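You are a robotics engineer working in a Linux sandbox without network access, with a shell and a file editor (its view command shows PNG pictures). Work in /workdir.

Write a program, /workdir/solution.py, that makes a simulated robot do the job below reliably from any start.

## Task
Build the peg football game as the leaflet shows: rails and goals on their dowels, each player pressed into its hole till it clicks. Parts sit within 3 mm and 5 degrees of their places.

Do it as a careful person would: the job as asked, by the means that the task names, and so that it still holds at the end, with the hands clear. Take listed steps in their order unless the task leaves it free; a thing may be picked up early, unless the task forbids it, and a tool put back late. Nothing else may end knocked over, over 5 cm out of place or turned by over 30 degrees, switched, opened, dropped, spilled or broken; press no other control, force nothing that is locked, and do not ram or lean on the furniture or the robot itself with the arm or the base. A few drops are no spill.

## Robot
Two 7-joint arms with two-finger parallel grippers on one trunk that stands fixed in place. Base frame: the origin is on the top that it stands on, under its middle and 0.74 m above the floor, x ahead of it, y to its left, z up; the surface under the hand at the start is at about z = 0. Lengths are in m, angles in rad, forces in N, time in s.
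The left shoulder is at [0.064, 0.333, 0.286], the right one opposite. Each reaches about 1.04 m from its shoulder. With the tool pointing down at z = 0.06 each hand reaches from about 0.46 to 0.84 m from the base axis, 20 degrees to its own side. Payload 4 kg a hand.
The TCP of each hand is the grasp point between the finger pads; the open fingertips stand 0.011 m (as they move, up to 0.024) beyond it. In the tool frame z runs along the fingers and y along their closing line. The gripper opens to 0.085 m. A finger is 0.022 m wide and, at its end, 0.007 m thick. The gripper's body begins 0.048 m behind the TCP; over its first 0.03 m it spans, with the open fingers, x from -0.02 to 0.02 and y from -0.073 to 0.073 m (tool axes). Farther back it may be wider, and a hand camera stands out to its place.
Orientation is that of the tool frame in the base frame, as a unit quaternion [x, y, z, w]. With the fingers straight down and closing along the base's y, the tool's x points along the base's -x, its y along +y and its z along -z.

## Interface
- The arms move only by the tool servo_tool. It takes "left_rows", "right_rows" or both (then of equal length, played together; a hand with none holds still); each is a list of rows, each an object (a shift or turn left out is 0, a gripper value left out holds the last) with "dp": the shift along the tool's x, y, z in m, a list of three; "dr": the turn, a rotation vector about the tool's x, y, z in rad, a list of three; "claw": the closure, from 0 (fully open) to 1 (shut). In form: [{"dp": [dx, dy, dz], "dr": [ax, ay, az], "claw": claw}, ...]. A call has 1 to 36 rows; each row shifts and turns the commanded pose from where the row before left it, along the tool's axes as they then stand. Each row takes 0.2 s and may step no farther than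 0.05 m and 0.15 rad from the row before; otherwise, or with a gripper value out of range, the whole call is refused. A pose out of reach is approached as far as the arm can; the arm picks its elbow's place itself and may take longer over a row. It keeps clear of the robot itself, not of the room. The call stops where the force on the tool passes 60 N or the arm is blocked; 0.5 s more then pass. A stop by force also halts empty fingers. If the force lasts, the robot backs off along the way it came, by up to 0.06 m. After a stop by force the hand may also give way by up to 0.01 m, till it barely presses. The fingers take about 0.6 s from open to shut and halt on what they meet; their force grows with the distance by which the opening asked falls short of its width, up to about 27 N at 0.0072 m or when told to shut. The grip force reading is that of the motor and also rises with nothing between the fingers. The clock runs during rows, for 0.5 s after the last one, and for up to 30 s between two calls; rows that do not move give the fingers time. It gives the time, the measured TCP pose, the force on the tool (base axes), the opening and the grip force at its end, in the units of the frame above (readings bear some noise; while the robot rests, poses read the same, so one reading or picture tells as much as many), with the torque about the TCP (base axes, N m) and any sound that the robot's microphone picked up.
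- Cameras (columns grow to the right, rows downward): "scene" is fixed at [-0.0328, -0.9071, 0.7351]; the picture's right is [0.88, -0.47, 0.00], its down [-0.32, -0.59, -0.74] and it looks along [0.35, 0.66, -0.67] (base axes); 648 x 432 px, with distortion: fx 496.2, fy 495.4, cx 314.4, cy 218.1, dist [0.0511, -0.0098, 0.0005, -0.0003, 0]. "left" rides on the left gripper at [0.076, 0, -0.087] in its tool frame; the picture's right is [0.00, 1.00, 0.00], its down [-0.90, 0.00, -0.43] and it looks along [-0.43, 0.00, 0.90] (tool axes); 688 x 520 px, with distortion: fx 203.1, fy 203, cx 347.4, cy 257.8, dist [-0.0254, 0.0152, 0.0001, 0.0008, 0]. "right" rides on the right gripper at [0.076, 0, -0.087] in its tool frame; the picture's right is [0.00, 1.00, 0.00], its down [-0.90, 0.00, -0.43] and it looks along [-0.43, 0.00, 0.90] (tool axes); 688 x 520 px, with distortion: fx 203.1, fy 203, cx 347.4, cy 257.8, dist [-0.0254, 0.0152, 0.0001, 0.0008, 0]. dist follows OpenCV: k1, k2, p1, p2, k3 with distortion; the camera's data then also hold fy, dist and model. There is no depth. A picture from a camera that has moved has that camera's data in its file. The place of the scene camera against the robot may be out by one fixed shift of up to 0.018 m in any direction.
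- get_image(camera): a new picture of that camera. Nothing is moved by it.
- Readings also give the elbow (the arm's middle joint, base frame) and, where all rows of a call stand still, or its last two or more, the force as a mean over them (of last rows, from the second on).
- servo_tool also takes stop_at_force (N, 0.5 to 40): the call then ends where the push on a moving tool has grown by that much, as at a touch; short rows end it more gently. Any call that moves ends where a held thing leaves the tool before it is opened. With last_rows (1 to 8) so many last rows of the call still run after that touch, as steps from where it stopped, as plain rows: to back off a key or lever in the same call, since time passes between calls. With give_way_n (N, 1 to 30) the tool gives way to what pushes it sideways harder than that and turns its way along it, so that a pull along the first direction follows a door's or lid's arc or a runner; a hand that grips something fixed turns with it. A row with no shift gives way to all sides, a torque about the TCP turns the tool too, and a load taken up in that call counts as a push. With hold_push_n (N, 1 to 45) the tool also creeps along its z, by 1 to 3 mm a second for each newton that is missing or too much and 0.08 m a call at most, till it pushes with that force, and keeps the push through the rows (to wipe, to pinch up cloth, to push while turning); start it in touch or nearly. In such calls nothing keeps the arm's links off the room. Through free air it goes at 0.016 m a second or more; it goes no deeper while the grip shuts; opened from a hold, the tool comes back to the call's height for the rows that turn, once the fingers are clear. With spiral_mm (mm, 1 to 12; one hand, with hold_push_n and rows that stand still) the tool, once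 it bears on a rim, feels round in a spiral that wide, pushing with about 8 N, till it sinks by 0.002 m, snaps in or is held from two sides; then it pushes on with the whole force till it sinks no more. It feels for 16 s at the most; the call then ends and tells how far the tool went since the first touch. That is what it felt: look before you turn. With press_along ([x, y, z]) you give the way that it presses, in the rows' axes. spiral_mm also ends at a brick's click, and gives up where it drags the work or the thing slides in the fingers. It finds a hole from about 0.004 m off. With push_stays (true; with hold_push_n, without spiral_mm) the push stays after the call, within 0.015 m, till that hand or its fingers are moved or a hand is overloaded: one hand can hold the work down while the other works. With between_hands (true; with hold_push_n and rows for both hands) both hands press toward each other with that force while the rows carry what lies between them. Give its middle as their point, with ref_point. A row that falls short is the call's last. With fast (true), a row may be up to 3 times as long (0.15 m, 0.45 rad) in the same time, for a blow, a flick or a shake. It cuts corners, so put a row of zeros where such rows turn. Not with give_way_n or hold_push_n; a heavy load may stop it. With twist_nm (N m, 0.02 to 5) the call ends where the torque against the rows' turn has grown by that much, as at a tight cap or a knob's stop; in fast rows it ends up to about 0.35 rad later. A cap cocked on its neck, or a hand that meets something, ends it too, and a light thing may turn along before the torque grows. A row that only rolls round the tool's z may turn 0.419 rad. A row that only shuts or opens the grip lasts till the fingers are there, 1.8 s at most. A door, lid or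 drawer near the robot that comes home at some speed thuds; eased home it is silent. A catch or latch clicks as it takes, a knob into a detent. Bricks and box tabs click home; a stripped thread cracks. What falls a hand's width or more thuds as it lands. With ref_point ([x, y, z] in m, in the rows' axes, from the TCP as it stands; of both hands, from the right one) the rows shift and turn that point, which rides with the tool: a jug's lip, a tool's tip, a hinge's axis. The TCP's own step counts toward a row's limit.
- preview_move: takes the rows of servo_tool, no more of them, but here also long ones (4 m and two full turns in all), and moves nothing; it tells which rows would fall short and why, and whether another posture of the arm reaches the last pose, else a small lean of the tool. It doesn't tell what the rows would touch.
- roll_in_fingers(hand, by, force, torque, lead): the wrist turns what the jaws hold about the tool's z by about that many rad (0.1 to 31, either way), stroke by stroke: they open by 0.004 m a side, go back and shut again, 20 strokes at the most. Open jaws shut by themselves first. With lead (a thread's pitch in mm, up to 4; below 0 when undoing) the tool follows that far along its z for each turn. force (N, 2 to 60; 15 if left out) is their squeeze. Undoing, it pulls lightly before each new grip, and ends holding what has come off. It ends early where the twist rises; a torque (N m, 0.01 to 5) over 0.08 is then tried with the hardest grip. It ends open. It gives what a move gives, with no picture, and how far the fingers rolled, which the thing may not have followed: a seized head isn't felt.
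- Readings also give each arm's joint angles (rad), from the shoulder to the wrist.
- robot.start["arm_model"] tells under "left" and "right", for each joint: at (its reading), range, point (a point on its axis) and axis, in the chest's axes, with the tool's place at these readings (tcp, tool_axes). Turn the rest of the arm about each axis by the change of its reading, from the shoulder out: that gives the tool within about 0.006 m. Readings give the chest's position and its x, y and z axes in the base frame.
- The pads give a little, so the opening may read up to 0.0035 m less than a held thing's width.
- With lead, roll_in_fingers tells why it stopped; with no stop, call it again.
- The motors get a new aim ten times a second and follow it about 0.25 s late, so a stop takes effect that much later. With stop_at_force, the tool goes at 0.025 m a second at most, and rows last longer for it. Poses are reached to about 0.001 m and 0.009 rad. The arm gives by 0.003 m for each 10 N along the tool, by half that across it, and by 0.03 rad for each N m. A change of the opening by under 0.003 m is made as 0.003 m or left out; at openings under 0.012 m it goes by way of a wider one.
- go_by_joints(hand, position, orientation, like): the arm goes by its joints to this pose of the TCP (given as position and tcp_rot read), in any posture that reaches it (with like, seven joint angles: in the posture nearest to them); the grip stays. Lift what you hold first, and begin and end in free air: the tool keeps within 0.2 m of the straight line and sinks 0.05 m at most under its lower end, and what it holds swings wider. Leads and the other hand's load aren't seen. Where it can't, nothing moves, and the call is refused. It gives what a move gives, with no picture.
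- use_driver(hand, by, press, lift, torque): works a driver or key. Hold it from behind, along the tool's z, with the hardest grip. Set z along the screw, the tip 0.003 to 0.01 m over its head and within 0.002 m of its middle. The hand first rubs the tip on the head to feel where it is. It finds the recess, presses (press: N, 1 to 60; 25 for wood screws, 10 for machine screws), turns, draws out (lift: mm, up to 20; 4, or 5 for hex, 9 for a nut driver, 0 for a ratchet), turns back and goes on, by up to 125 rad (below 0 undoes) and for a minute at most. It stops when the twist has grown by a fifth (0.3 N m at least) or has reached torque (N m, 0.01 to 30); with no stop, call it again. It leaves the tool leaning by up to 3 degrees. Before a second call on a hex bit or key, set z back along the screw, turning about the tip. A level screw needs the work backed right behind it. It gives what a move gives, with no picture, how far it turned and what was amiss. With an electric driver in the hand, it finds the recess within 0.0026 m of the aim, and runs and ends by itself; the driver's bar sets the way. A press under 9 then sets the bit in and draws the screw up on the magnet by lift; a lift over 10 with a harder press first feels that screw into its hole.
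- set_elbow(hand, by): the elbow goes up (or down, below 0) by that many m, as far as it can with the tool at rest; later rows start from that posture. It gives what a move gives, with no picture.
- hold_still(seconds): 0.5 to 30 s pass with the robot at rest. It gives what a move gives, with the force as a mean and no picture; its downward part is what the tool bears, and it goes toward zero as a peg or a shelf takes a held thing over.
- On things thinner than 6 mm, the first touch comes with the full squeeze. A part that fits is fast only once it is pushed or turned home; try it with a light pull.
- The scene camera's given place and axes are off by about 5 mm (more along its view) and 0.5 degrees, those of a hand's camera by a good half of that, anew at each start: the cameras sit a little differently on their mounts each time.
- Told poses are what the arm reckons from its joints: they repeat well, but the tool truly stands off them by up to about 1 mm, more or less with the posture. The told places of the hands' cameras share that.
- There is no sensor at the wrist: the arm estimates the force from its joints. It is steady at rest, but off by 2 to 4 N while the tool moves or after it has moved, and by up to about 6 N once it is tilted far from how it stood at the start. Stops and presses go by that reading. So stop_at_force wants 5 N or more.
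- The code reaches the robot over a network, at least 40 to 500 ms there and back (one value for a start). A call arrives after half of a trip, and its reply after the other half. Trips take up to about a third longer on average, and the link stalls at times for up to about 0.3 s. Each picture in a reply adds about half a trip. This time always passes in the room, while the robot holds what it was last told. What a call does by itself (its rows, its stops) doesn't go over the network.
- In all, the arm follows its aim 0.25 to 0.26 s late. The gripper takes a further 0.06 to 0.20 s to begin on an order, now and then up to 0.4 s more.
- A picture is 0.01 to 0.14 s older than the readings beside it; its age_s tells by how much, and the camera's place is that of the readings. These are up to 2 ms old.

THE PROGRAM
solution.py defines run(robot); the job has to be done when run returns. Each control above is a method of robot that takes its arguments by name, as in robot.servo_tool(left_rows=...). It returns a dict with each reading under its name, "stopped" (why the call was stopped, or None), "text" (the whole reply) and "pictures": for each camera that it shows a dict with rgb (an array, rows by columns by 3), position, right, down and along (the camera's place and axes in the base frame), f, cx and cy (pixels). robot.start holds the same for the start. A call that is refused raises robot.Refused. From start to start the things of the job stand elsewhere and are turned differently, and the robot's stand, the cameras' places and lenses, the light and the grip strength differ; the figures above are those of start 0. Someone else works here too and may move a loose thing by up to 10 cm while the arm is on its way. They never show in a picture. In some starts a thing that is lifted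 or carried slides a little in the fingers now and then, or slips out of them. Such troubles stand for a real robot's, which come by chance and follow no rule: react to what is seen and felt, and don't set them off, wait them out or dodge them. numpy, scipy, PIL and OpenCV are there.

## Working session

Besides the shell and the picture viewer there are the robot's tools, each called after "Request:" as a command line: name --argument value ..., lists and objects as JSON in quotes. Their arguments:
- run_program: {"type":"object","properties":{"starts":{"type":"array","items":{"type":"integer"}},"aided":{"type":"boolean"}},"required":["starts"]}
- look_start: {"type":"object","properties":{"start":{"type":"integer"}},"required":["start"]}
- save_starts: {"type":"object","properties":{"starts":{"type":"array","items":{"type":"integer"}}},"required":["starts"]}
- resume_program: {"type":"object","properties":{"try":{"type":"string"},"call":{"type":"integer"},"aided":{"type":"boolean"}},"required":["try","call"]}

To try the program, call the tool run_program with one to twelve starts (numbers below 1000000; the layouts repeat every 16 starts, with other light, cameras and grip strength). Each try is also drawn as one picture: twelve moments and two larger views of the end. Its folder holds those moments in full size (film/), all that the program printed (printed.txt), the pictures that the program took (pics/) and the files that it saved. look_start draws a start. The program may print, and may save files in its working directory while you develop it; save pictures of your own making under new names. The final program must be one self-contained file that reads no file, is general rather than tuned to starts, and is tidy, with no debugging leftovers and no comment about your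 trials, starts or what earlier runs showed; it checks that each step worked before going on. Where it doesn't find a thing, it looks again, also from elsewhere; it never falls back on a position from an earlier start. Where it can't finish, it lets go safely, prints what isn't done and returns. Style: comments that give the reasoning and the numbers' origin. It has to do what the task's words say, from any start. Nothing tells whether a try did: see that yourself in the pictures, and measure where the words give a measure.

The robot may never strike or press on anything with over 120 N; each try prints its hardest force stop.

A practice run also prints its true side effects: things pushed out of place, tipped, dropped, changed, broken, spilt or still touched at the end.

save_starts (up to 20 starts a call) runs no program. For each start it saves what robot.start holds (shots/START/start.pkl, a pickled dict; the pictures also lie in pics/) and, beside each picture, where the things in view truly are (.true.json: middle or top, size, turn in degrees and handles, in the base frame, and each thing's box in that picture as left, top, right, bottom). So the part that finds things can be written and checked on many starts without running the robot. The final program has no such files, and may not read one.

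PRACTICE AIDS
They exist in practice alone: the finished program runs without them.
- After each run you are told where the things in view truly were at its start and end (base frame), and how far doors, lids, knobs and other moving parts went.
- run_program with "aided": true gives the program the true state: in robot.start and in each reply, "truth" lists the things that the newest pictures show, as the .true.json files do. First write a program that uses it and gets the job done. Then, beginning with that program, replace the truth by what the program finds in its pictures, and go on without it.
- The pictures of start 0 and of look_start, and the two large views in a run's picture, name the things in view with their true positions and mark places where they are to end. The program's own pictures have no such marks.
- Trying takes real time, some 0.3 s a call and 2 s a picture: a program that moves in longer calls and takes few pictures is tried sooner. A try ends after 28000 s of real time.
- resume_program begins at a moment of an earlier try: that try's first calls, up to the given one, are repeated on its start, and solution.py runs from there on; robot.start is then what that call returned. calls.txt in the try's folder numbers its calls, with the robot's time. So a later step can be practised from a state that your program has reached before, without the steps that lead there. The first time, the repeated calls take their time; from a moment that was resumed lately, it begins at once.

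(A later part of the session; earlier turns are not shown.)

```bash
cd /workdir && cat src/f_plan.py src/g_scene.py
```

```text
# ------------------------------------------------------------------------------------------------
# Grips, and the room they need
# ------------------------------------------------------------------------------------------------
CAMERA_AHEAD = 76 * MM
BULK = np.array([[(0.02, -0.046, -0.125), (0.1, 0.046, -0.072)],           # the camera,
                 [(-0.038, -0.038, -0.142), (0.038, 0.038, -0.08)],        # the gripper's base,
                 [(-0.046, -0.046, -0.33), (0.046, 0.046, -0.142)]])       # the wrist
LEANS = np.radians([0, 8, 15, 22, 30, -10, -20, -30])      # an upright tool cannot work near its shoulder
IMPOSSIBLE = 30.0                                          # cost above which a pose is not used
PADS_GIVE = 3.5 * MM                                       # the opening may read this much under a width


def corners(boxes):
    picks = np.array([(i, j, k) for i in (0, 1) for j in (0, 1) for k in (0, 1)])
    return np.concatenate([np.where(picks, hi, lo) for lo, hi in boxes])


def over_block(T, half, points):
    return np.all(np.abs(apply(inv(T), points)[..., :2]) < half, -1)


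class Grip:
    """The tool's pose in a part's frame, for a part that lies with the z of the frame `lying` up.
    The pads' middle line goes through `middle`, and their lowest corner reaches `depth` below it.
    `opening` is the gap on the way in and out. Sizes are given in mm."""

    def __init__(self, middle, depth, width, opening, heading, lean, cost=0.0, lying=np.eye(4)):
        self.width, self.opening, self.cost = width * MM, opening * MM, cost
        along = (depth * MM - FINGER_HALF * abs(np.sin(lean))) / np.cos(lean)
        self.tool = (shifted(lying, np.array(middle) * MM) @ hand_at((0, 0, 0), heading, lean)
                     @ pose((0, 0, along - tip_reach(self.width))))
        self.up, self.seats = lying[:3, 2], upright(lying)
        self.kind = middle, width, self.seats

    def suits(self, T):
        return T[..., 2, :3] @ self.up > 0.7


def seating_grips(shape):
    """Grips on an upright part. They leave 4 mm for slip before the fingers land on the board or a goal's tabs."""
    if shape.sort == "player":
        return [Grip((0, 0, 13), 9, 15, 30, 0, lean) for lean in LEANS]
    if shape.sort == "goal":
        return [Grip((0, 0, 30), 16, 64, opening, heading, lean, 0.3 * (heading == 0) + (80 - opening) / 8)
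                for heading in (0, np.pi) for lean in LEANS for opening in (80, 72)]
    # A rail is best taken in its middle, but a seated goal bars the middle of an end rail. Off its
    # middle a rail droops unless the pads cover its whole height.
    return [Grip((x, 0, 13), depth, 14, opening, 0, lean, abs(x) / 60 + (9 - depth) / 4 + (28 - opening) / 8)
            for x in (0, -30, 30, -55, 55, -62, 62, -70, 70) for lean in LEANS for opening in (28, 20)
            for depth in ((9, 3) if abs(x) <= 30 else (9,))]


def rescue_grips(shape):
    """Grips on a fallen part; they end 2 to 3 mm above the ground. To stand a player or a goal up, the
    tool takes it leaning toward its top, and leans the other way by the rest of the quarter turn."""
    plain = [(heading, lean) for heading in (0, np.pi) for lean in np.radians([0, 20, -20])]
    tipping = [way for lean in np.radians([27, 35, 45, 55, 63]) for way in ((0, lean), (np.pi, -lean))]
    on_back = pose(turn=(0, -np.pi / 2, 0))
    if shape.sort == "player":
        # By its body; else, where that lies against something, by its head, its peg or both ends.
        return ([Grip((0, 0, z), 5.2, 15, opening, *way, abs(z - 10) / 5 + (28 - opening) / 6, on_back)
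                 for z in (10, 4, 16) for opening in (28, 21) for way in tipping + plain]
                + [Grip((0, 0, z), 5.2, width, width + 8, *way, 4, on_back)
                   for z, width in ((33, 11.2), (-12, 8)) for way in plain]
                + [Grip((0, y, 11.5), 5.2, 42.9, 52, heading + np.pi / 2, lean, 2 + abs(y) / 5, on_back)
                   for y in (0, -5, 5) for heading, lean in plain])
    if shape.sort == "goal":
        return [Grip((0, 0, 26), 8, 64, opening, *way, (80 - opening) / 8, flat(0, 0, 0, side) @ on_back)
                for side in (0, np.pi) for opening in (80, 72) for way in tipping]
    return [Grip((x, 0, 10), depth, 20, opening, *way, abs(x) / 40 + (4 - depth) / 2 + (34 - opening) / 8,
                 pose(turn=(-np.pi / 2, 0, 0)))
            for x in (0, -30, 30, -60, 60) for depth in (4, 0) for opening in (34, 26) for way in plain]


GRIPS = {shape: seating_grips(shape) + rescue_grips(shape) for shape in SHAPES.values()}


class Room:
    """What the hand has to keep clear of: the table, the blocks on it (the pose of each top and its
    half sizes), the parts (as balls), the mast at the origin, and the leaflet's stand, which leans
    back by 30 degrees from just behind the farthest part."""

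    def __init__(self, blocks, balls, farthest):
        self.blocks, self.balls, self.farthest = blocks, balls, farthest

    def ground(self, points, margin):
        return np.max([T[2, 3] * over_block(T, half + margin, points) for T, half in self.blocks], 0)

    def crowding(self, tools, gap):
        """0 for poses with 6 mm to spare all round, 2 at 2 mm, and steeply more when nearer."""
        boxes = np.concatenate([hand_boxes(gap), BULK])
        outline = apply_each(tools, corners(boxes))
        beyond = (outline[..., 0] - np.tan(np.pi / 6) * outline[..., 2]).max(1) - self.farthest
        cost = 3 * ramp(beyond, -0.03, 0.0) ** 2 + 300 * np.maximum(beyond, 0)
        cost += 3 * np.maximum(1 - (norm(outline[..., :2]).min(1) - 0.04) / 0.03, 0) ** 2
        height = (outline[..., 2] - self.ground(outline, 1.5 * MM)).min(1)
        cost += 2 * np.maximum(1 - height / (2 * MM), 0) ** 4
        local = (self.balls[:, :3] - tools[:, None, :3, 3]) @ tools[:, :3, :3]
        i, j = np.nonzero((np.abs(local[..., :2]) < (0.12, 0.11)).all(-1) & (local[..., 2] < 0.04))
        outside = np.maximum(boxes[:, 0] - local[i, j, None], local[i, j, None] - boxes[:, 1])
        spare = np.ones(len(tools))
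        np.minimum.at(spare, i, (norm(np.maximum(outside, 0)) + np.minimum(outside.max(-1), 0)).min(1) - self.balls[j, 3])
        return cost + 2 * np.maximum((6 * MM - spare) / (4 * MM), 0) ** 4


def pose_costs(arm, room, tools, gap):
    """Cost of working at each pose, coming straight down to it from the carrying level."""
    tools = np.array(tools)
    cost = np.maximum(arm.strain(tools), arm.strain(arm.raised(tools, CARRY_LEVEL)))
    tilt = np.arccos(np.clip(-tools[:, 2, 2], -1, 1))
    cost += 0.04 * arm.posture(tools)[3] ** 2 + 2 * tilt ** 2 + 2 * tilt ** 8
    in_reach = cost < IMPOSSIBLE
    if in_reach.any():
        cost[in_reach] += np.maximum(*(room.crowding(pose(z * UP) @ tools[in_reach], gap) for z in (0, 0.015)))
    return np.where(cost < IMPOSSIBLE, cost, np.inf)


def best_turns(arm, grip, room, shape, poses, taking=False):
    """For each pose of a part, the easiest for a grip of the turns that leave it the same: the costs
    and the turned poses. An upright part can be set down with any grip; else the grip has to suit."""
    turned = np.array(poses)[:, None] @ np.array([flat(0, 0, 0, turn) for turn in shape.turns])
    upward = turned[..., 2, :3] @ grip.up
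    valid = (upward > upward.max(1, keepdims=True) - 0.02) & (grip.suits(turned) | upright(turned) & (not taking))
    costs = np.full(valid.shape, np.inf)
    costs[valid] = pose_costs(arm, room, turned[valid] @ grip.tool, grip.opening)
    return costs.min(1), turned[np.arange(len(turned)), costs.argmin(1)]


# ------------------------------------------------------------------------------------------------
# What is known of the things on the table
# ------------------------------------------------------------------------------------------------
def calibrate(views, boards):
    """The camera's place on its mount, from the pitch's lines in pictures of several poses; also the
    board's pose and the lines' miss in pixels. The mount's spread is that of the data sheet."""
    marks = []
    for view, board in zip(views, boards):
        points = apply(board, PITCH.points)
        good, uv, n = find_lines(view, points, PITCH.along @ board[:3, :3].T, 2 * MM)
        good &= view.sees(points) & (np.abs(dot(view.project(points) - uv, n)) < 0.9)
        marks.append((view, PITCH.points[good], uv[good], n[good]))

    def board_at(x):
        return flat(boards[0][0, 3] + x[6], boards[0][1, 3] + x[7], BOARD_TOP + x[8], yaw_of(boards[0]) + x[9])

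    def misses(x):
        mount = pose(x[:3], x[3:6])
        return np.concatenate([dot(view.project(apply(board_at(x), points), view.told @ mount) - uv, n)
                               for view, points, uv, n in marks] + [x[:3] / 0.003, x[3:6] / 0.005, [x[8] / 0.0002]])

    best = least_squares(misses, np.zeros(10), loss="soft_l1", f_scale=0.3, x_scale=1e-3)
    note("mount", best.x[:3] / MM, np.degrees(best.x[3:6]), best.x[8] / MM, np.percentile(np.abs(best.fun), [50, 90]))  #DEV
    return pose(best.x[:3], best.x[3:6]), board_at(best.x), np.percentile(np.abs(best.fun), 90)


class Part:
    """A loose part and its pose when last seen. A stray one is not where and as it was laid out."""

    def __init__(self, shape, T):
        self.shape, self.T = shape, T
        self.stray = False
        self.faced = shape.sort != "goal"       # whether it is known which way round it stands
        self.grip = self.held = None            # in the hand: the grip, and its pose in the tool's frame

    @property
    def middle(self):
        return apply(self.T, self.shape.height / 2 * UP)

    @property
    def balls(self):
        return balls_of(self.shape, self.T)

    def update(self, T, view):
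        """Takes over a new measure, turned like the last one unless the picture shows a goal's net.
        Beyond 0.2 m a goal's posts are too few pixels wide to be sure."""
        turns = [0, np.pi] if self.shape.sort == "goal" else self.shape.turns
        self.T = max((T @ flat(0, 0, 0, turn) for turn in turns), key=lambda turned: turned[:3, 0] @ self.T[:3, 0])
        if self.shape.sort == "goal":
            turned, near = facing(view, self.T), norm(view.eye - T[:3, 3]) < 0.2
            if turned is not None and (near or not self.faced):
                self.T, self.faced = turned, near


class Place:
    """A place on the board, as a pose in the board's frame."""

    def __init__(self, shape, x, y, turn):
        self.shape, self.seat = shape, flat(x * MM, y * MM, 0, turn)
        self.name = f"the {shape.name} at ({x:g}, {y:g}) mm on the board"
        self.filled = False                     # a part has been put there
        self.clicked = False
        self.done = False                       # it is known to sit home


class Scene:
    def __init__(self):
        self.board = None
        self.steps = [[Place(SHAPES[name], *spot) for spot in spots] for name, spots in STEPS]
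        self.places = sum(self.steps, [])
        self.loose = []                         # the one seen longest ago first
        self.homes = []                         # shapes and poses of the parts as they were laid out
        self.tried = []                         # where parts were reached for, and with what grip

    def parts(self, shape):
        return [part for part in self.loose if part.shape is shape]

    def wanted(self, shape):
        return sum(place.shape is shape and not place.filled for place in self.places)

    def missing(self, shape):
        return self.wanted(shape) - len(self.parts(shape))

    def tries(self, part, grip=None):
        """How often a part was reached for where it lies now; with a grip, how often with its kind."""
        return sum(norm(middle - part.middle) < 0.01 and (grip is None or kind == grip.kind) for middle, kind in self.tried)

    def add(self, shape, T, views):
        """Notes a part that was seen. With one too many, the oldest sighting is of a part that has moved."""
        known = [part for part in self.parts(shape) if norm(part.T[:3, 3] - T[:3, 3]) < shape.apart]
        part = known[0] if known else Part(shape, T)
        for view in views:
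            part.update(T, view)
        self.loose = [other for other in self.loose if other is not part] + [part]
        if self.missing(shape) < 0:
            self.loose.remove(self.parts(shape)[0])
        if not known and sum(home is shape for home, _ in self.homes) < self.wanted(shape):
            self.homes.append((shape, part.T))
        note("found", shape.name, T[:3, 3] / MM, round(np.degrees(yaw_of(part.T))), round(np.degrees(tilt_of(part.T)))) if not known else None  #DEV

    def take_stock(self, views, shapes):
        """Notes the loose parts that stand upright beside the board."""
        for shape in filter(self.wanted, shapes):
            for T in find_standing(views, shape):
                clear = all(spaces(balls_of(shape, T), part.balls).min() > -2 * MM for part in self.loose if part.stray)
                if clear and not over_block(self.board, BOARD_HALF + 0.01, T[:3, 3]):
                    self.add(shape, T, views)

    def note_strays(self, views, shapes):
        """Notes the parts that lie in any way, and forgets those that they have knocked aside. The
        longest are looked for first, as a short rail would fit on them too. Returns the spots where
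        something seems to lie that wants a closer look."""
        for part in [part for part in self.loose if part.shape in shapes]:
            fits = [fit([view], part.shape, part.T, resting(part.shape, part.T, MM, MM), (2.5, 1.5)) for view in views
                    if norm(view.eye[:2] - part.middle[:2]) < 0.2]
            shares = [best.share for best in fits if best.count > 30]
            if len(shares) > 1 and max(shares) < 0.6:
                note("forgot", part.shape.name, part.T[:3, 3] / MM, np.round(shares, 2))  #DEV
                self.loose.remove(part)
        hints = []
        for shape in sorted(shapes, key=lambda shape: -shape.lever):
            for _ in range(self.missing(shape)):
                best = find_fallen(views, shape, self.balls())
                note("fallen?", shape.name, *([round(best.share, 2), best.count, best.T[:3, 3] / MM, round(np.degrees(yaw_of(best.T))), round(np.degrees(tilt_of(best.T)))] if best else []))  #DEV
                if best is None or best.share < shape.sure:
                    hints += [best.T[:3, 3]] if best else []
                    break
                part = Part(shape, shape.right_way_up(best.T))
                # Overviews tell a height to 2 mm; it cannot lie lower than on the ground.
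                sunk = self.room().ground(part.balls[:, :3], -3 * MM) + part.balls[:, 3] - part.balls[:, 2]
                part.T, part.stray = shifted(part.T, np.clip(sunk.max(), 0, 3 * MM) * UP), True
                for view in views:
                    part.update(part.T, view)
                self.loose.append(part)
        return hints

    def balls(self, *but):
        """The parts, and the bare dowels of the places, as obstacles; but not those that are named."""
        balls = [part.balls for part in self.loose if part not in but]
        for place in self.places:
            seat = self.board @ place.seat
            if place.filled and place not in but:
                balls.append(balls_of(place.shape, seat))
            elif place.shape.sort != "player" and place not in but:
                balls.append(np.column_stack([apply(seat, place.shape.joints + 7 * MM * UP), [3 * MM] * 2]))
        return np.concatenate(balls)

    def rack(self):
        """The pose of the rack's top and its half sizes, from where the players stood; if all were seen."""
        spots = [T[:2, 3] / MM for shape, T in self.homes if shape.sort == "player"]
        if len(spots) < sum(place.shape.sort == "player" for place in self.places):
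            return []
        middle, size, degrees = cv2.minAreaRect(np.float32(spots))
        return [(flat(*np.array(middle) * MM, RACK_TOP, np.radians(degrees)), np.array(size) * MM / 2 + RACK_RIM)]

    def room(self, *but):
        # The stand is behind the board and the trays; what was dropped later tells nothing of it.
        edge = apply(self.board, corners([(np.append(-BOARD_HALF, 0), np.append(BOARD_HALF, 0))]))[:, 0].max()
        farthest = max([edge + 0.01] + [balls_of(*home)[:, 0].max() for home in self.homes])
        return Room([(self.board, BOARD_HALF)] + self.rack(), self.balls(*but), farthest)

    def stops(self, part):
        """Free and level poses in which to set a part down for a while. A player stands on its peg
        or lies, on the bare spots of the pitch; the others stand on the emptied rack or where one was laid out."""
        shape, headings = part.shape, np.radians(np.arange(0, 360, 30))
        if shape.sort == "player":
            spots = [self.board @ flat(x * MM, side * y * MM, 0) for x, y in ((-125, 70), (0, 86), (125, 70)) for side in (-1, 1)]
            lying = pose((0.011, 0, shape.radius), (0, -np.pi / 2, 0)) @ flat(0, 0, 0, np.pi)
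            stops = [spot @ T for spot in spots for T in [pose(ENGAGE * UP)] + [flat(0, 0, 0, h) @ lying for h in headings]]
        else:
            stops = [top @ flat(x, y, 0, heading) for top, _ in self.rack() for heading in headings
                     for x, y in ((0, 0), (0.025, 0.025), (-0.025, -0.025))]
            stops += [T for home, T in self.homes if home is shape]
            stops = [T for T in stops if not over_block(self.board, BOARD_HALF + 0.02, balls_of(shape, T)[:, :3]).any()]
        others = self.balls(part)
        return [T for T in stops if spaces(balls_of(shape, T), others).min() > 12 * MM
                and not (upright(part.T) and norm(T[:2, 3] - part.T[:2, 3]) < 0.02)]


# ------------------------------------------------------------------------------------------------
# Ways for a part: to its place, or first to where it can be taken with another grip
# ------------------------------------------------------------------------------------------------
DETOUR = 4.0                                    # cost of one more grip


class Way:
    """The pose to which a held part goes next, and the cost from there to the end. It is either put
    in a `place`, or set down, or taken over by a `taker`: the other hand, its grip and its way."""

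    def __init__(self, cost, T, place=None, taker=None):
        self.cost, self.T, self.place, self.taker = cost, T, place, taker


def straight_ways(scene, arms, place):
    """For each hand and grip that can put a part in a place, the way there."""
    room, ways = scene.room(place, *[part for part in scene.parts(place.shape) if part.stray]), {}
    for arm, grip in itertools.product(arms, GRIPS[place.shape]):
        if grip.seats:
            (cost,), (seat,) = best_turns(arm, grip, room, place.shape, [scene.board @ place.seat])
            ways[arm, grip] = Way(cost, seat, place)
    return ways


def ways_by_stops(scene, arms, part, ways=None):
    """These ways and those that lead to them by one or two stops; without any, just the ways to an upright stop."""
    stops, room = scene.stops(part), scene.room(part)
    if not stops:
        return {}
    table = {hold: best_turns(*hold, room, part.shape, stops) for hold in itertools.product(arms, GRIPS[part.shape])}
    if ways is None:
        return {hold: Way(costs[i], turned[i]) for hold, (costs, turned) in table.items()
                for i in [np.argmin(np.where(upright(turned), costs, np.inf))] if upright(turned[i])}
    ways = dict(ways)
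    for _ in range(2):
        onward = np.min([np.where(grip.suits(turned), costs + grip.cost + ways[arm, grip].cost, np.inf)
                         for (arm, grip), (costs, turned) in table.items() if (arm, grip) in ways], 0)
        for hold, (costs, turned) in table.items():
            totals = costs + onward + DETOUR
            if hold not in ways or totals.min() < ways[hold].cost:
                ways[hold] = Way(totals.min(), turned[totals.argmin()])
    return ways


def ways_by_hand_over(arms, shape, ways):
    """For a rail on its side, which one hand alone cannot turn up: it is held between the shoulders,
    rolled by 45 degrees, so that the other hand comes in from the other side by as much. The hands
    are 44 mm thick; they keep 55 mm apart, with their cameras turned away from each other."""
    found = {}
    for giver, taker in (arms, arms[::-1]):
        meeting = flat(0.36, 0, 0.17, 0 if giver.shoulder[1] > 0 else np.pi) @ pose(turn=(np.pi / 4, 0, 0))
        offers = [(way.cost + grip.cost + taker.strain(meeting @ turn @ grip.tool), turn @ grip.tool, grip, way)
                  for (arm, grip), way in ways.items() if arm is taker and grip.seats and way.cost < np.inf
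                  for turn in (flat(0, 0, 0, turn) for turn in shape.turns)]
        for grip in GRIPS[shape]:
            fitting = [(cost, other, way, tool @ inv(other.tool)) for cost, tool, other, way in offers
                       for apart in [tool[0, 3] - grip.tool[0, 3]]
                       if abs(apart) > 54 * MM and apart * tool[0, 0] > 0 > apart * grip.tool[0, 0]
                       and apart * tool[0, 2] < 1e-6 and apart * grip.tool[0, 2] > -1e-6]
            if fitting and not grip.seats:
                cost, other, way, turn = min(fitting, key=lambda offer: offer[0])
                cost += giver.strain(meeting @ grip.tool) + DETOUR
                found[giver, grip] = Way(cost, meeting, taker=(taker, other, turn, way))
    return found
```

```bash
cd /workdir && cat src/h_job.py src/z_dev.py build.py ed.py
```

```text
# ------------------------------------------------------------------------------------------------
# The job
# ------------------------------------------------------------------------------------------------
ATTEMPTS = 10                                   # a fallen part may take three grips, and each may miss
TOLERANCE = 3 * MM                              # from the task


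class Builder:
    def __init__(self, robot):
        self.robot = robot
        self.arms = [Arm(robot, "right"), Arm(robot, "left")]
        self.arm = None                         # the one at work; the other is parked
        self.scene = Scene()
        self.load = None                        # the part in the hand
        self.losses = []                        # shapes and spots of the parts that went missing
        self.sought = None                      # the shape of one that has not been looked for yet
        self.dropped = False
        self.vain = collections.Counter()       # searches of the whole table that found nothing
        self.board_lost = True
        self.first_views = [arm.view_of(robot.start["pictures"][arm.name]) for arm in self.arms]

    # ---- looking ----

    def use(self, arm):
        for other in self.arms:
            if other is not arm:
                other.park()
        self.arm = arm

    def sweep(self):
        """Pictures of the whole table, from three directions about each shoulder."""
        for arm in sorted(self.arms, key=lambda a: a is not self.arm):
            for azimuth in np.array([0.0, -0.75, 0.75]) * np.sign(arm.shoulder[1]):
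                self.use(arm)
                spot = arm.shoulder + (0.26 * np.cos(azimuth), 0.26 * np.sin(azimuth), -0.07)
                arm.travel(hand_at(spot, azimuth), gap=FULL_GAP)
                yield arm.look()

    def overviews(self, spot):
        """Pictures from 0.19 m over a spot, which then lies amid what the open fingers leave in
        sight, with a whole side rail around it. Up to three, from headings far apart."""
        headings, room = np.radians(np.arange(0, 360, 20)), self.scene.room()

        def options(arm):
            out = (spot - arm.shoulder) * (1, 1, 0)
            middle = (arm.shoulder + unit(out) * np.clip(norm(out), 0.22, 0.6)) * (1, 1, 0) + 0.19 * UP
            tools = np.array([hand_at(middle, heading) for heading in headings])
            costs = pose_costs(arm, room, tools, FULL_GAP) + 20 * norm((middle - spot)[:2])
            return np.median(costs) + 0.7 * (arm is not self.arm), arm, tools, costs

        _, arm, tools, costs = min(map(options, self.arms), key=lambda option: option[0])
        self.calibrate(arm)
        costs += 0.1 * np.abs(wrap(headings - yaw_of(arm.tool @ DOWN)))
        taken = []
        for i in np.argsort(costs):
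            if costs[i] < IMPOSSIBLE and all(abs(wrap(headings[i] - h)) > 1.6 for h in taken) and arm.can_follow([tools[i]]):
                taken.append(headings[i])
                arm.travel(tools[i], gap=FULL_GAP)
                yield arm.look()

    def find_the_board(self):
        """In the first pictures, or later where it was; then all over the table."""
        near = self.first_views[::-1] if self.scene.board is None else self.overviews(self.scene.board[:3, 3])
        for view in itertools.chain(near, self.sweep()):
            board = find_board(view, BOARD_TOP)
            if board is not None:
                self.scene.board, self.board_lost = board, False
                return
        raise Trouble("the board is not to be seen")

    def board_in(self, view):
        """Measures the board anew; someone may have moved it."""
        board = fit_board(view, self.scene.board)
        if board is None and not self.load:
            board = find_board(view, BOARD_TOP)
        if board is None:
            self.board_lost = True
            raise Trouble("the board is not where it was")
        self.scene.board = board
        return board

    def calibrate(self, arm):
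        """Before an arm's first work: pictures of the board from three headings tell the camera's
        sideways place on the hand; two heights and the board's known level tell the rest."""
        self.use(arm)
        if arm.calibrated or self.board_lost:
            return
        views, boards = [], []
        middle = self.scene.board[:3, 3]
        out = unit((middle - arm.shoulder) * (1, 1, 0))
        azimuth = np.arctan2(out[1], out[0])
        for turn, along, height in ((1.6, 0.03, 0.15), (0, -0.03, 0.19), (0, 0, 0.1), (-1.6, 0.03, 0.15)):
            spot = middle + along * out + height * UP
            arm.travel(arm.raised(hand_at(spot, azimuth + turn), 0), gap=FULL_GAP)
            views.append(arm.look())
            boards.append(self.board_in(views[-1]))
        mount, board, miss = calibrate(views, boards)
        if miss > 0.8:
            raise Trouble("the board moved while it was measured")
        arm.mount, arm.calibrated, self.scene.board = mount, True, board

    def leads(self, kin):
        """Spots at which parts of these kinds may be: where one went missing, where they were laid
        out, where pictures of the whole table seem to show some, and at last a grid all around."""
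        scene = self.scene
        lost = [spot for shape, spot in self.losses[::-1] if shape in kin][:2]
        homes = [T[:3, 3] for shape, T in scene.homes if shape in kin]
        yield from lost
        if homes:
            yield np.mean(homes, 0)
        for view in () if lost else itertools.chain(self.first_views, self.sweep()):
            spots = [T[:3, 3] for shape in kin if scene.missing(shape) for T in sightings(view, shape)]
            spots = [spot for spot in spots if not over_block(scene.board, BOARD_HALF + 0.01, spot)]
            if spots:
                yield np.median(spots, 0)
        middle = (lost + homes + [scene.board[:3, 3]])[0]
        grid = [np.array([x, y, 0]) for x in (0.1, 0.3, 0.5) for y in steps(-0.7, 0.7, 0.2) if np.hypot(x, y) > 0.2]
        yield from sorted(grid, key=lambda spot: norm(spot - middle))[:10]

    def look_at(self, spot, kin):
        """Notes the parts of these kinds around a spot. Returns spots that want a closer look."""
        scene, views = self.scene, []
        for view in self.overviews(spot):
            views.append(view)
            # A lying player can pass for a standing one, so after a fall the lying are sought first.
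            if len(views) > 1 and not self.dropped:
                scene.take_stock(views, kin)
                if not any(map(scene.missing, kin)):
                    return []
        if len(views) < 2:
            return []
        hints = scene.note_strays(views, kin) if self.losses else []
        if any(map(scene.missing, kin)):
            scene.take_stock(views, kin)
        return [hint for hint in hints if norm((hint - spot)[:2]) > 0.06]

    def look_for(self, shape):
        """Looks until the loose parts of a kind are all known, and if it can, those that lie among them."""
        kin = [other for other in SHAPES.values() if other.sort == shape.sort]
        if self.vain[shape] >= 2 or not self.scene.missing(shape):
            return
        for spot in self.leads(kin):
            for hint in self.look_at(spot, kin)[:1]:
                if self.scene.missing(shape):
                    self.look_at(hint, kin)
            if not self.scene.missing(shape):
                return
        self.vain[shape] += 1

    def miss(self, shape, spot):
        self.losses.append((shape, spot))
        self.sought = shape

    def lose(self, part, why):
        """Forgets where a part is; the next search begins where it was."""
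        self.scene.loose.remove(part)
        self.miss(part.shape, part.middle)
        raise Trouble(f"the {part.shape.name} {why}")

    # ---- taking a part ----

    def options(self, parts, ways):
        """The best hands and grips that take one of these parts and have a way on. What has been
        tried before on a part as it lies comes last."""
        scene, options = self.scene, []
        for part in parts:
            room = scene.room(part)
            for (arm, grip), way in ways.items():
                if way.cost < np.inf:
                    (cost,), (T,) = best_turns(arm, grip, room, part.shape, [part.T], taking=True)
                    cost += way.cost + grip.cost + 0.7 * (arm is not self.arm)
                    options.append((cost + scene.tries(part) + 2 * scene.tries(part, grip), arm, grip, part, T, way))
        return sorted((option for option in options if option[0] < 2 * IMPOSSIBLE), key=lambda option: option[0])[:20]

    def plans(self, place):
        """Carries that help to fill a place: a stray part first, as it may lie in the way; then one
        that was laid out; and if none of them can be gripped, a neighbour that bars it is moved."""
        scene = self.scene
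        parts, straight = scene.parts(place.shape), straight_ways(scene, self.arms, place)
        for part in [part for part in parts if part.stray]:
            ways = ways_by_stops(scene, self.arms, part, straight)
            if part.shape.sort == "rail":
                ways.update(ways_by_hand_over(self.arms, part.shape, ways))
            yield from self.options([part], ways)
        yield from self.options([part for part in parts if not part.stray], straight)
        for other in list(scene.loose):
            if any(other is not part and spaces(other.balls, part.balls).min() < 0.04 for part in parts):
                yield from self.options([other], ways_by_stops(scene, self.arms, other))

    def choose(self, place):
        """The first plan that the robot can follow: the part, with its grip and turned as it is to be taken, and its way."""
        for cost, arm, grip, part, T, way in self.plans(place):
            self.use(arm)
            if arm.can_follow([T @ grip.tool, way.T @ grip.tool]):
                note("plan", place.name, arm.name, round(cost, 2), T[:3, 3] / MM, "grip", grip.kind, grip.opening, "tilts", np.degrees([tilt_of(X @ grip.tool @ DOWN) for X in (T, way.T)]).round(), "headings", np.degrees([yaw_of(X @ grip.tool @ DOWN) for X in (T, way.T)]).round(), "to", "place" if way.place else ("hand" if way.taker else "stop", way.T[:3, 3] / MM, round(np.degrees(tilt_of(way.T)))))  #DEV
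                self.scene.tried.append((part.middle, grip.kind))
                part.T, part.grip = T, grip
                return part, way
        raise Trouble("no grip reaches both the part and its place" if self.scene.parts(place.shape)
                      else "no such part is to be seen")

    def look_from_above(self, tool):
        """A pose for a picture before a grip, best with the camera right over the work: with the
        picture from the grip itself, that gives two directions about 35 degrees apart."""
        arm, (heading, _) = self.arm, heading_and_tilt(tool)
        level = flat(tool[0, 3], tool[1, 3], max(CARRY_LEVEL, tool[2, 3] + 0.07), heading)
        shifts = ((-CAMERA_AHEAD, 0, 0), (-0.04, 0.06, 0), (-0.04, -0.06, 0), (0, 0.07, 0), (0, -0.07, 0), (0, 0, 0))
        poses = np.array([arm.raised(hand_at(apply(level, s), heading), 0) for s in shifts])
        costs = arm.strain(poses) + self.scene.room().crowding(poses, arm.gap) + 0.1 * np.arange(len(poses))
        costs += 15 * (poses[:, 2, 3] - CARRY_LEVEL) + 3 * ramp(norm(poses[:, :2, 3] - arm.shoulder[:2]), 0.2, 0.15)
        for i in np.argsort(costs):
            if arm.can_follow([poses[i]]):
                return poses[i]
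        raise Trouble("no pose to look at it is in reach")

    def bears_out(self, view, part, best):
        """A rail that was pushed along itself still fits with its long edges, but not with its holes.
        Those of a fallen one may be out of sight, or lit from below."""
        return best.share > 0.6 and (part.shape.sort != "rail" or part.stray or has_holes(view, part.shape, best.T))

    def confirm(self, part):
        """Looks whether a part and its neighbours still stand where they were, and measures them anew."""
        view, before = self.arm.look(), part.T
        best = seek_near(view, part.shape, part.T)
        note("confirm", (best.T[:3, 3] - part.T[:3, 3]) / MM, round(best.share, 2), best.count)  #DEV
        if not self.bears_out(view, part, best):
            self.lose(part, "is not where it was")
        part.update(best.T, view)
        if part.T[:3, 0] @ before[:3, 0] < 0:
            raise Trouble("the goal faces the other way")
        tool = part.T @ part.grip.tool
        for other in list(self.scene.loose):
            if other is not part and norm(other.balls[:, :2] - tool[:2, 3]).min() < 0.06:
                best = seek_near(view, other.shape, other.T)
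                note("neighbour", other.shape.name, round(best.share, 2), best.count) if best.share < 0.6 else None  #DEV
                if best.share > 0.7:
                    other.update(best.T, view)
                elif best.share < 0.35 and best.count > 30 and self.scene.tries(part) == 1:
                    self.lose(other, "next to it is not where it was")
        if self.scene.room(part).crowding(tool[None], part.grip.opening)[0] > IMPOSSIBLE:
            raise Trouble(f"the {part.shape.name} has too little room for this grip")
        return view

    def take(self, part):
        """Grips a part and lifts it. Someone may move it at any time, so it is looked at from above,
        just over its top and between the fingers."""
        arm, shape, grip = self.arm, part.shape, part.grip

        def hover():
            return part.T @ pose((shape.height + 6 * MM) * grip.up) @ grip.tool

        def refit(views, T, shift, rise, tilt=0.0):
            return fit(views, shape, T, resting(shape, T, shift * MM, rise * MM, tilt), (2.5, 1.5))

        arm.travel(self.look_from_above(part.T @ grip.tool), gap=grip.opening)
        views = [self.confirm(part)]
        arm.travel(hover(), level=0)
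        views.append(self.confirm(part))
        if grip.seats and not part.faced:
            arm.travel(arm.raised(hand_at(part.T[:3, 3] + 0.086 * UP, yaw_of(hover() @ DOWN)), 0), level=0)
            self.confirm(part)
            arm.travel(hover(), level=0)
        # Two directions tell its height, and how a fallen one leans; if by under 2 mm, it lies level.
        part.T = refit(views, part.T, 2, 2, 0.05 * part.stray).T
        note("refit", part.T[:3, 3] / MM, np.degrees(np.arccos(min(1, part.T[2, :3] @ grip.up))).round(1)) if part.stray else None  #DEV
        if norm((part.T[:3, :3] @ grip.up)[:2]) * shape.lever < 2 * MM:
            part.T = refit(views, levelled(part.T, grip.up), 1, 1).T
        arm.settle(hover(), np.zeros((1, 3)), 1.2 * MM)
        short = 0.0
        if arm.play([part.T @ grip.tool], step=0.005, stop_at_force=8):
            # Beside a fallen part, the fingertips may touch the ground just before they are there.
            short = max(arm.tool[2, 3] - (part.T @ grip.tool)[2, 3], 0) + 1.5 * MM
< truncated lines 275-396 >
...r.park()
        taker.go([self.level(taker.aim)])
        return onward

    # ---- putting it in ----

    def put(self, place, seat):
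        """Feels the held part onto its dowels or into its hole, pushes it down and lets go."""
        arm, part, shape = self.arm, self.load, place.shape
        player, side_rail = shape.sort == "player", shape.name == "side rail"

        def measure(shift=0.0):
            view = arm.look()
            self.in_hand(view)
            return self.board_in(view) @ seat @ flat(shift, 0, 0) @ inv(part.held)

        # An end rail sits only 2.5 mm behind its goal, so it comes down 5 mm farther out.
        out = 5 * MM * unit(self.scene.board[:3, :3] @ seat[:3, 3]) * (shape.name == "end rail")
        # A side rail meets the end rails' tops before its dowels.
        left = shape.height if side_rail else ENGAGE
        arm.travel(arm.raised(shifted(self.scene.board @ seat @ inv(part.held), out), CARRY_LEVEL))
        arm.lower(shifted(measure(), out + (left + 6 * MM) * UP))
        # It has just 0.5 mm of play at each end; if it catches there, it is tried a little along itself.
        shifts = iter(np.array([1.2, -1.2, 2.4, -2.4]) * MM if side_rail else ())
        shift, misses, arm.clicked = 0.0, 0, False
        while True:
            home = measure(shift)
            arm.settle(shifted(home, (left + 4 * MM) * UP), apply(part.held, shape.joints))
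            arm.push_down(left + 8 * MM, 6, 1.5 * MM)
            left = arm.tool[2, 3] - home[2, 3]
            note("stage 1", (arm.tool[:3, 3] - home[:3, 3]) / MM, arm.force, arm.clicked, arm.reply[arm.name + "_ft_torque"])  #DEV
            # A peg sticks as soon as its chamfer is in; the dowels are a sliding fit.
            if left < (ENGAGE - 1.4 * MM if player else 3 * MM):
                break
            further = next(shifts, None) if left > ENGAGE + MM else None
            shift, misses = (shift, misses + 1) if further is None else (further, misses)
            if misses >= 2 and further is None:
                arm.feel_for_hole()
                left = arm.tool[2, 3] - home[2, 3]
                note("after spiral", (arm.tool[:3, 3] - home[:3, 3]) / MM)  #DEV
                if left < (ENGAGE - 1.4 * MM if player else 7 * MM):
                    break
            if misses >= 4:
                raise Trouble(f"the {shape.name} does not go in")
            arm.rise(5 * MM)
        if player:
            arm.press_straight(home, 25, -1.5 * MM)      # the pads slip beyond about 20 N
        elif left > 1.5 * MM:
            arm.push_down(left + 6 * MM, 12)
            note("stage 2", (arm.tool[:3, 3] - home[:3, 3]) / MM, arm.force, arm.clicked)  #DEV
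        arm.let_go(part.grip.opening)
        self.load, place.filled = None, True
        place.done = place.clicked = player and arm.clicked

    def pressing_pose(self, place, spot):
        """The shut fingertips on a spot, with the hand that can get there. A leaning tool touches
        it with the tips' low edge."""
        options = [(heading, lean) for lean in LEANS for heading in np.radians(np.arange(0, 360, 15))]
        tools = [hand_at(spot, heading, lean)
                 @ pose((-np.sign(lean) * (FINGER_HALF - 0.5 * MM) * (abs(lean) > 0.2), 0, -tip_reach(0)))
                 for heading, lean in options]
        for arm in sorted(self.arms, key=lambda a: a is not self.arm):
            extra = [6 * lean ** 2 + 0.1 * abs(wrap(heading - yaw_of(arm.tool @ DOWN))) for heading, lean in options]
            costs = pose_costs(arm, self.scene.room(place), tools, 0) + extra
            for i in np.argsort(costs)[:60:4]:
                if costs[i] < IMPOSSIBLE:
                    self.use(arm)
                    if arm.can_follow([tools[i]]):
                        note("pressing pose", arm.name, np.degrees(options[i]), round(costs[i], 2))  #DEV
                        return tools[i]
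        raise Trouble("no hand reaches its top")

    def lean_of(self, place):
        """How far the head of a player that is not yet home stands beside its place."""
        view = self.arm.look()
        seat, leans = self.board_in(view) @ place.seat, np.radians(steps(-8, 8, 2))
        poses = [seat @ about(place.shape.joints[0], pose(z * UP, (a, b, 0)))
                 for z in steps(0, 10, 1) * MM for a in leans for b in leans]
        best = seek([view], place.shape, poses, (0.4 * MM, 0.4 * MM, 2 * MM, 0.04, 0.04, 0.005))
        note("seat", (inv(seat) @ best.T)[:3, 3] / MM, np.degrees(turn_of(inv(seat) @ best.T)), round(best.share, 2), best.count)  #DEV
        return (apply(best.T, place.shape.tops[0]) - apply(seat, place.shape.tops[0])) * (1, 1, 0) * (best.share > 0.6)

    def press(self, place, top):
        """Presses a part home with the shut fingertips, which take more force than the pads' friction.
        Returns how far its top then stands above where it should be."""
        loose_peg = place.shape.sort == "player" and not place.clicked
        # A player that leans is met where its head is, and drawn upright.
        off = self.lean_of(place) if loose_peg else np.zeros(3)
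        home = self.pressing_pose(place, apply(self.scene.board @ place.seat, top))
        arm = self.arm
        arm.go([arm.raised(arm.aim, 0.11)])
        arm.travel(shifted(home, off + 0.016 * UP), level=0.11, gap=0)
        arm.clicked = False
        if loose_peg:
            arm.settle(shifted(home, off + 0.012 * UP), np.zeros((1, 3)))
            arm.push_down(0.018, 6)
            arm.press_straight(pose(np.append(arm.tool[:2, 3] - off[:2], home[2, 3])), 45, -2 * TOLERANCE)
            place.clicked = arm.clicked
        else:
            arm.push_down(0.024, 15, 2 * MM)
        height = arm.tool[2, 3] - home[2, 3]
        note("pressed", (arm.tool[:3, 3] - home[:3, 3]) / MM, arm.force, arm.clicked)  #DEV
        arm.go([shifted(home, 0.02 * UP)])
        return height

    def secure(self, place):
        """Presses a part home and feels whether it sits. One that doesn't counts as loose again."""
        heights = [self.press(place, top) for top in place.shape.tops]
        player = place.shape.sort == "player"
        if min(heights) < -1.5 * TOLERANCE or max(heights) > TOLERANCE and not player:
            place.filled = place.clicked = False
            self.miss(place.shape, apply(self.scene.board, place.seat[:3, 3]))
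            raise Trouble("it does not sit on its place")
        # One that stands right down under the full push has clicked unheard, amid some other sound.
        place.clicked |= max(heights) < MM
        if player and not place.clicked:
            raise Trouble("it has not clicked yet")
        place.done = True

    # ---- the whole ----

    def recover(self):
        """Brings the hands and the knowledge of the scene in order after a step that went wrong."""
        arm, part = self.arm, self.load
        if part and arm.gap < part.grip.width - PADS_GIVE:
            note("DROPPED", part.shape.name, arm.tool[:3, 3] / MM)  #DEV
            self.load, self.dropped = None, True
            self.miss(part.shape, apply(arm.tool, part.held[:3, 3]))
            arm.go([arm.raised(arm.aim, CARRY_LEVEL)])
        elif part:
            self.use(arm)
            arm.rise(0.016, step=0.005)
            self.set_down(part.T)
        if self.board_lost:
            self.find_the_board()
        if self.sought:
            shape, self.sought = self.sought, None
            self.look_for(shape)

    def attempt(self, name, action, *arguments):
        """Runs an action from an orderly state; a trouble is printed and left to the next attempt."""
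        try:
            self.recover()
            action(*arguments)
        except (Trouble, self.robot.Refused) as trouble:
            print(f"{name}: {trouble}")

    def carry(self, place):
        """Brings a part to a place, or one stop nearer to it."""
        if not self.scene.parts(place.shape):
            self.look_for(place.shape)
        part, way = self.choose(place)
        arm, board = self.arm, self.scene.board
        if way.taker:
            self.calibrate(way.taker[0])
        self.calibrate(arm)
        self.take(part)
        if way.taker:
            way = self.hand_over(way)
        if way.place:
            self.put(place, inv(board) @ way.T)
        else:
            part.stray = True
            self.set_down(way.T)

    def fill(self, place):
        # A player that slipped as it went in may already stick in its hole.
        for part in self.scene.parts(place.shape):
            off = apply(inv(self.scene.board @ place.seat), part.T[:3, 3])
            if place.shape.sort == "player" and upright(part.T) and norm(off[:2]) < TOLERANCE and off[2] < 0.7 * ENGAGE:
                self.scene.loose.remove(part)
                place.filled = True
        if not place.filled:
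            self.carry(place)
        if place.filled and not place.done:
            self.secure(place)

    def build(self):
        """The leaflet's steps in their order. A place that keeps failing waits till the others of
        its step are filled; the next step begins only when this one is whole."""
        for step in self.scene.steps:
            for place in 2 * step:
                for _ in range(ATTEMPTS):
                    if not place.done:
                        self.attempt(place.name, self.fill, place)
            if not all(place.done for place in step):
                return False
        return True

    def inspect(self):
        """Looks over the whole game once more. A part that no picture bears out will be felt for."""
        doubtful = self.scene.places
        for view in self.overviews(self.scene.board[:3, 3]):
            board = self.board_in(view)
            fits = {place: fit([view], place.shape, board @ place.seat, (MM, MM, MM, 0, 0, 0.01)) for place in doubtful}
            note("inspect", *[f"{f.share:.2f}/{f.count}/{norm(f.T[:3, 3] - apply(board, p.seat[:3, 3])) / MM:.1f}" for p, f in fits.items()])  #DEV
            doubtful = [place for place, best in fits.items() if best.share < 0.5 or best.count < 30
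                        or norm(best.T[:3, 3] - apply(board, place.seat[:3, 3])) > 2 * MM]
            if not doubtful:
                break
        for place in doubtful:
            place.done = False

    def finish(self):
        """Puts back what the hand still holds, or else lowers it where it is; takes both hands away."""
        for _ in range(3):
            try:
                if self.load:
                    self.recover()
                for arm in self.arms:
                    arm.park()
                return
            except (Trouble, self.robot.Refused) as trouble:
                print(trouble)
                if self.load:
                    self.arm.push_down(self.arm.tool[2, 3], 6, 4 * MM)
                    self.arm.set_gap(self.load.grip.opening)
                    self.load = None


def run(robot):
    robot = Log(robot)  #DEV
    builder = Builder(robot)
    hook(builder)  #DEV
    try:
        for shape in reversed(SHAPES.values()):
            builder.attempt(f"the {shape.name}s", builder.look_for, shape)
        if builder.build():
            builder.attempt("the last look", builder.inspect)
            builder.build()
    finally:
        builder.finish()
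        robot.save()  #DEV
    undone = [place.name for place in builder.scene.places if not place.done]
    print("Not done: " + "; ".join(undone) if undone else "The game is built.")


import pickle, time
np.set_printoptions(suppress=True, precision=2, linewidth=200)
CLOCK = [0, 0.0, 0]
trace = []
np.set_printoptions(legacy='1.25')


import io, builtins
NOTES = io.StringIO()


def note(*a):
    builtins.print(f"[{CLOCK[0]} {CLOCK[1]:.0f}s p{CLOCK[2]}]", *a, file=NOTES)


def print(*a):
    note("##", *a); builtins.print(f"[{CLOCK[0]}]", str(a[0])[:170])


class Log:
    def __init__(s, robot):
        s._r = robot; s.start = robot.start; s.Refused = robot.Refused; s.items = [('start', {}, s._strip(robot.start))]

    def _strip(s, r):
        r = dict(r); r['pictures'] = {c: {k: v for k, v in p.items() if k != 'rgb'} for c, p in r.get('pictures', {}).items()}
        return r

    def __getattr__(s, n):
        f = getattr(s._r, n)

        def g(**k):
            r = f(**k); s.items.append((n, k, s._strip(r))); CLOCK[0] += 1; CLOCK[1] = r.get('time_s', CLOCK[1]); CLOCK[2] += n == 'get_image'
            if r.get('heard') and r['heard'] != 'snap': note('HEARD', r['heard'])
            return r
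        return g

    def save(s):
        pickle.dump(s.items, open('log.pkl', 'wb'))
        open('notes.txt', 'w').write(NOTES.getvalue())


DROPS = __DROPS__


def hook(b):
    if not DROPS: return
    rng = np.random.default_rng(int(abs(b.robot.start['pictures']['scene']['f']) * 1000) % 100000)
    P = b.scene.places; todo = [P[int(rng.choice(c))] for c in DROPS]; put = b.put

    def dropping(place, seat):
        if place not in todo: return put(place, seat)
        todo.remove(place); arm, part = b.arm, b.load
        end = shifted(b.scene.board @ seat @ inv(part.held), 0.02 * UP)
        way = arm.route(arm.aim, end, arm.roll)[0]; u = rng.random(); wide = min(FULL_GAP, part.grip.width + 0.02)
        if u < 0.15: way = [arm.raised(arm.aim, rng.uniform(0.07, 0.125))]
        elif u < 0.9: way = way[:max(2, int(len(way) * rng.uniform(0.1, 0.95)))]
        else: way = way[:-1] + [shifted(end, rng.uniform(0, 0.06) * UP)]
        if len(way) > 3 and u < 0.9:
            arm.go(way[:-3]); rows = rows_between(arm.aim, way[-3:]); rows[1]['claw'] = float(1 - wide / FULL_GAP)
            arm.read(b.robot.servo_tool(**{arm.name + '_rows': rows})); arm.aim = way[-1]
        else:
            arm.go(way); arm.set_gap(wide)
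        arm.go([arm.raised(arm.aim, 0.125)]); arm.set_gap(0)
        raise Trouble("PRACTICE DROP")

    def build():
        for step in b.scene.steps:
            for place in step:
                for _ in range(ATTEMPTS):
                    if not place.done: b.attempt(place.name, b.fill, place)
        return False
    b.put, b.build = dropping, build
import glob,sys
final='final' in sys.argv
out=''
for f in sorted(glob.glob('src/*.py')):
    if final and 'z_dev' in f: continue
    for l in open(f):
        if final and l.rstrip().endswith('#DEV'): continue
        out+=l
drops=[a[6:] for a in sys.argv if a.startswith('drops=')]
out=out.replace('__DROPS__',drops[0] if drops else '[]')
open('solution.py','w').write(out); compile(out,'solution.py','exec'); print(len(out.splitlines()),'lines')
def sub(f,a,b):
    f='src/'+f; s=open(f).read(); assert s.count(a)==1,(f,s.count(a),a); open(f,'w').write(s.replace(a,b))
def cut(f,a,z,b):
    """replace from the start of a up to (not including) z; z None: to the end"""
    f='src/'+f; s=open(f).read(); assert s.count(a)==1,(f,s.count(a),a); i=s.index(a); j=len(s) if z is None else s.index(z,i+1); open(f,'w').write(s[:i]+b+s[j:])
```

```bash
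cd /workdir && sed -n 268,400p src/h_job.py
```

```text
        if norm((part.T[:3, :3] @ grip.up)[:2]) * shape.lever < 2 * MM:
            part.T = refit(views, levelled(part.T, grip.up), 1, 1).T
        arm.settle(hover(), np.zeros((1, 3)), 1.2 * MM)
        short = 0.0
        if arm.play([part.T @ grip.tool], step=0.005, stop_at_force=8):
            # Beside a fallen part, the fingertips may touch the ground just before they are there.
            short = max(arm.tool[2, 3] - (part.T @ grip.tool)[2, 3], 0) + 1.5 * MM
            note("short", short / MM)  #DEV
            if short > 4 * MM * part.stray:
                self.scene.tried.append((part.middle, grip.kind))
                self.lose(part, "cannot be reached: the fingers met something")
            arm.rise(1.5 * MM)
        view = arm.look()
        both = refit([views[0], view], part.T, 2, 1)
        close = fit([view], shape, both.T, resting(shape, both.T, MM, 0), (1.5,))
        note("both", (both.T[:3, 3] - part.T[:3, 3]) / MM, round(both.share, 2), round(close.share, 2), close.count, both.T[:3, 3] / MM, (close.T[:3, 3] - both.T[:3, 3]) / MM)  #DEV
        if not self.bears_out(view, part, close):
            self.lose(part, "moved")
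        part.T = close.T
        if not short:
            arm.settle(part.T @ grip.tool, np.zeros((1, 3)), 1.0 * MM)
        if not self.shut_on(arm, part, grip, part.T):
            self.lose(part, "is not between the fingers")
        self.scene.loose.remove(part)
        self.load = part
        arm.rise(0.016, step=0.005)
        if shape.sort == "rail":
            # A drooping rail would sweep over the board, so its hold is checked before it is carried.
            high = arm.raised(arm.aim, CARRY_LEVEL)
            arm.go([high, arm.raised(self.level(high), 0)])
            if not self.in_hand(arm.look()) and self.scene.tries(part) < 4:
                raise Trouble("the rail has sagged in the fingers")

    def shut_on(self, arm, part, grip, T):
        """Shuts the fingers on a part at the pose T, and tells whether they hold it; if not, they open again."""
        arm.set_gap(0)
        note("gripped", arm.gap / MM, arm.force, (inv(arm.tool) @ T)[:3, 3] / MM)  #DEV
        if abs(arm.gap - grip.width) > PADS_GIVE:
            arm.set_gap(grip.opening)
            return False
        # The closing fingers have centred the part and squared it to their pads.
        planned = inv(grip.tool)
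        part.grip, part.held = grip, shifted(planned, (inv(arm.tool) @ T - planned)[:3, 3] * (1, 0, 1))
        return True

    def level(self, tool):
        """The tool's pose turned so that the held part hangs level."""
        return levelled(tool, self.load.held[:3, :3] @ self.load.grip.up)

    def in_hand(self, view):
        """Measures the held part in the tool's frame, and tells whether it is held well. It may have
        slid down the pads, and turned between them. One camera can hardly tell a player's slide from
        a shift toward the fingers' far side, nor see a rail's height and pitch; so small changes
        count as shifts, large ones as slides, and a rail is left to level itself on the dowels."""
        arm, part = self.arm, self.load
        shape, T = part.shape, arm.tool @ part.held
        if arm.gap < part.grip.width - PADS_GIVE:
            raise Trouble(f"the {shape.name} slipped out of the fingers")
        if not part.grip.seats:
            return True
        if shape.sort == "rail":
            best = fit([view], shape, T, (0.2 * MM, 0.4 * MM, 3 * MM, 0, 0.03, 0.005), (2.5, 1.5))
            change = inv(T) @ best.T
            new = T @ flat(0, change[1, 3], 0, yaw_of(change))
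            well = best.share > 0.5 and tilt_of(change) < 0.07
        else:
            pads = apply(inv(part.held), (0, 0, 0.012))
            poses = [T @ about(pads, pose(-slide * UP, (0, pitch, 0)))
                     for slide in steps(-1, 14, 1) * MM for pitch in np.radians(steps(-12, 12, 3))]
            best = seek([view], shape, poses, (0.4 * MM, 0.4 * MM, 3 * MM, 0.005, 0.03, 0.005))
            if abs(best.T[2, 3] - T[2, 3]) < 1.3 * MM:
                level = shifted(best.T, (T[2, 3] - best.T[2, 3]) * UP)
                best = fit([view], shape, level, (MM, 0.4 * MM, 0.3 * MM, 0.005, 0.02, 0.005), (2, 1.5))
            new, well = best.T, best.share > 0.6
        change = inv(T) @ best.T  #DEV
        note("in hand", change[:3, 3] / MM, np.degrees(turn_of(change)), round(best.share, 2), best.count, arm.gap / MM, "" if well else "BAD")  #DEV
        if best.share > 0.6:
            part.held = inv(arm.tool) @ new
        return well

    def set_down(self, T):
        """Sets the held part down in a pose, by feel."""
        arm, part = self.arm, self.load
        arm.travel(arm.raised(T @ inv(part.held), CARRY_LEVEL))
        self.in_hand(arm.look())
        tool = T @ inv(part.held)
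        if not arm.play([shifted(tool, 0.014 * UP), shifted(tool, 3 * MM * UP)], step=0.004, stop_at_force=6):
            arm.push_down(8 * MM, 5)
        note("set down", (arm.tool[:3, 3] - tool[:3, 3]) / MM, arm.force)  #DEV
        if part.shape.sort == "player" and not part.stray and arm.tool[2, 3] > tool[2, 3] + ENGAGE / 2:
            arm.feel_for_hole()
        arm.let_go(part.grip.opening)
        self.load, part.T = None, T
        self.scene.loose.append(part)
        arm.go([shifted(arm.aim, part.shape.height * UP)], step=0.01)

    def hand_over(self, way):
        """Passes the held rail to the other hand, and returns that hand's way."""
        giver, part = self.arm, self.load
        taker, grip, turn, onward = way.taker
        meeting, given = way.T @ inv(part.held), part.grip
        giver.travel(self.level(meeting), level=meeting[2, 3])
        giver.go([meeting])
        T = giver.tool @ part.held @ turn
        far, near = (T @ pose(distance * UP) @ grip.tool for distance in (0.12, 0.035))
        taker.travel(far, level=far[2, 3], gap=40 * MM)
        try:
            taker.go([near])
            # It may have slid and turned between the giver's pads.
            pads = apply(inv(T) @ giver.tool, (0, 0, 0.012))
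            poses = [T @ about(pads, flat(0, y, 0, yaw)) for y in steps(-10, 10, 1) * MM for yaw in steps(-0.15, 0.15, 0.015)]
            best = seek([taker.look()], part.shape, poses, (2 * MM, MM, MM, 0.01, 0.01, 0.01))
            note("offered", (inv(T) @ best.T)[:3, 3] / MM, np.degrees(turn_of(inv(T) @ best.T)), round(best.share, 2), best.count)  #DEV
            if best.share < 0.55:
                raise Trouble("the rail is not where it was offered")
            taker.go([best.T @ pose(0.025 * UP) @ grip.tool])
            taker.lower(best.T @ grip.tool)
            if not self.shut_on(taker, part, grip, best.T):
                raise Trouble("the other hand did not get hold of the rail")
        except Trouble:
            taker.play([far])
            raise
        self.arm = taker
        stops = self.scene.stops(part) or [levelled(part.T, UP)]
        costs, turned = best_turns(taker, grip, self.scene.room(), part.shape, stops)
        part.T = turned[costs.argmin()]             # where it goes if it has to be put back
        giver.let_go(40 * MM)
        giver.go([shifted(giver.aim, 0.1 * way.T[:3, :3] @ given.up)], step=0.02)
        giver.park()
        taker.go([self.level(taker.aim)])
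        return onward

    # ---- putting it in ----
```

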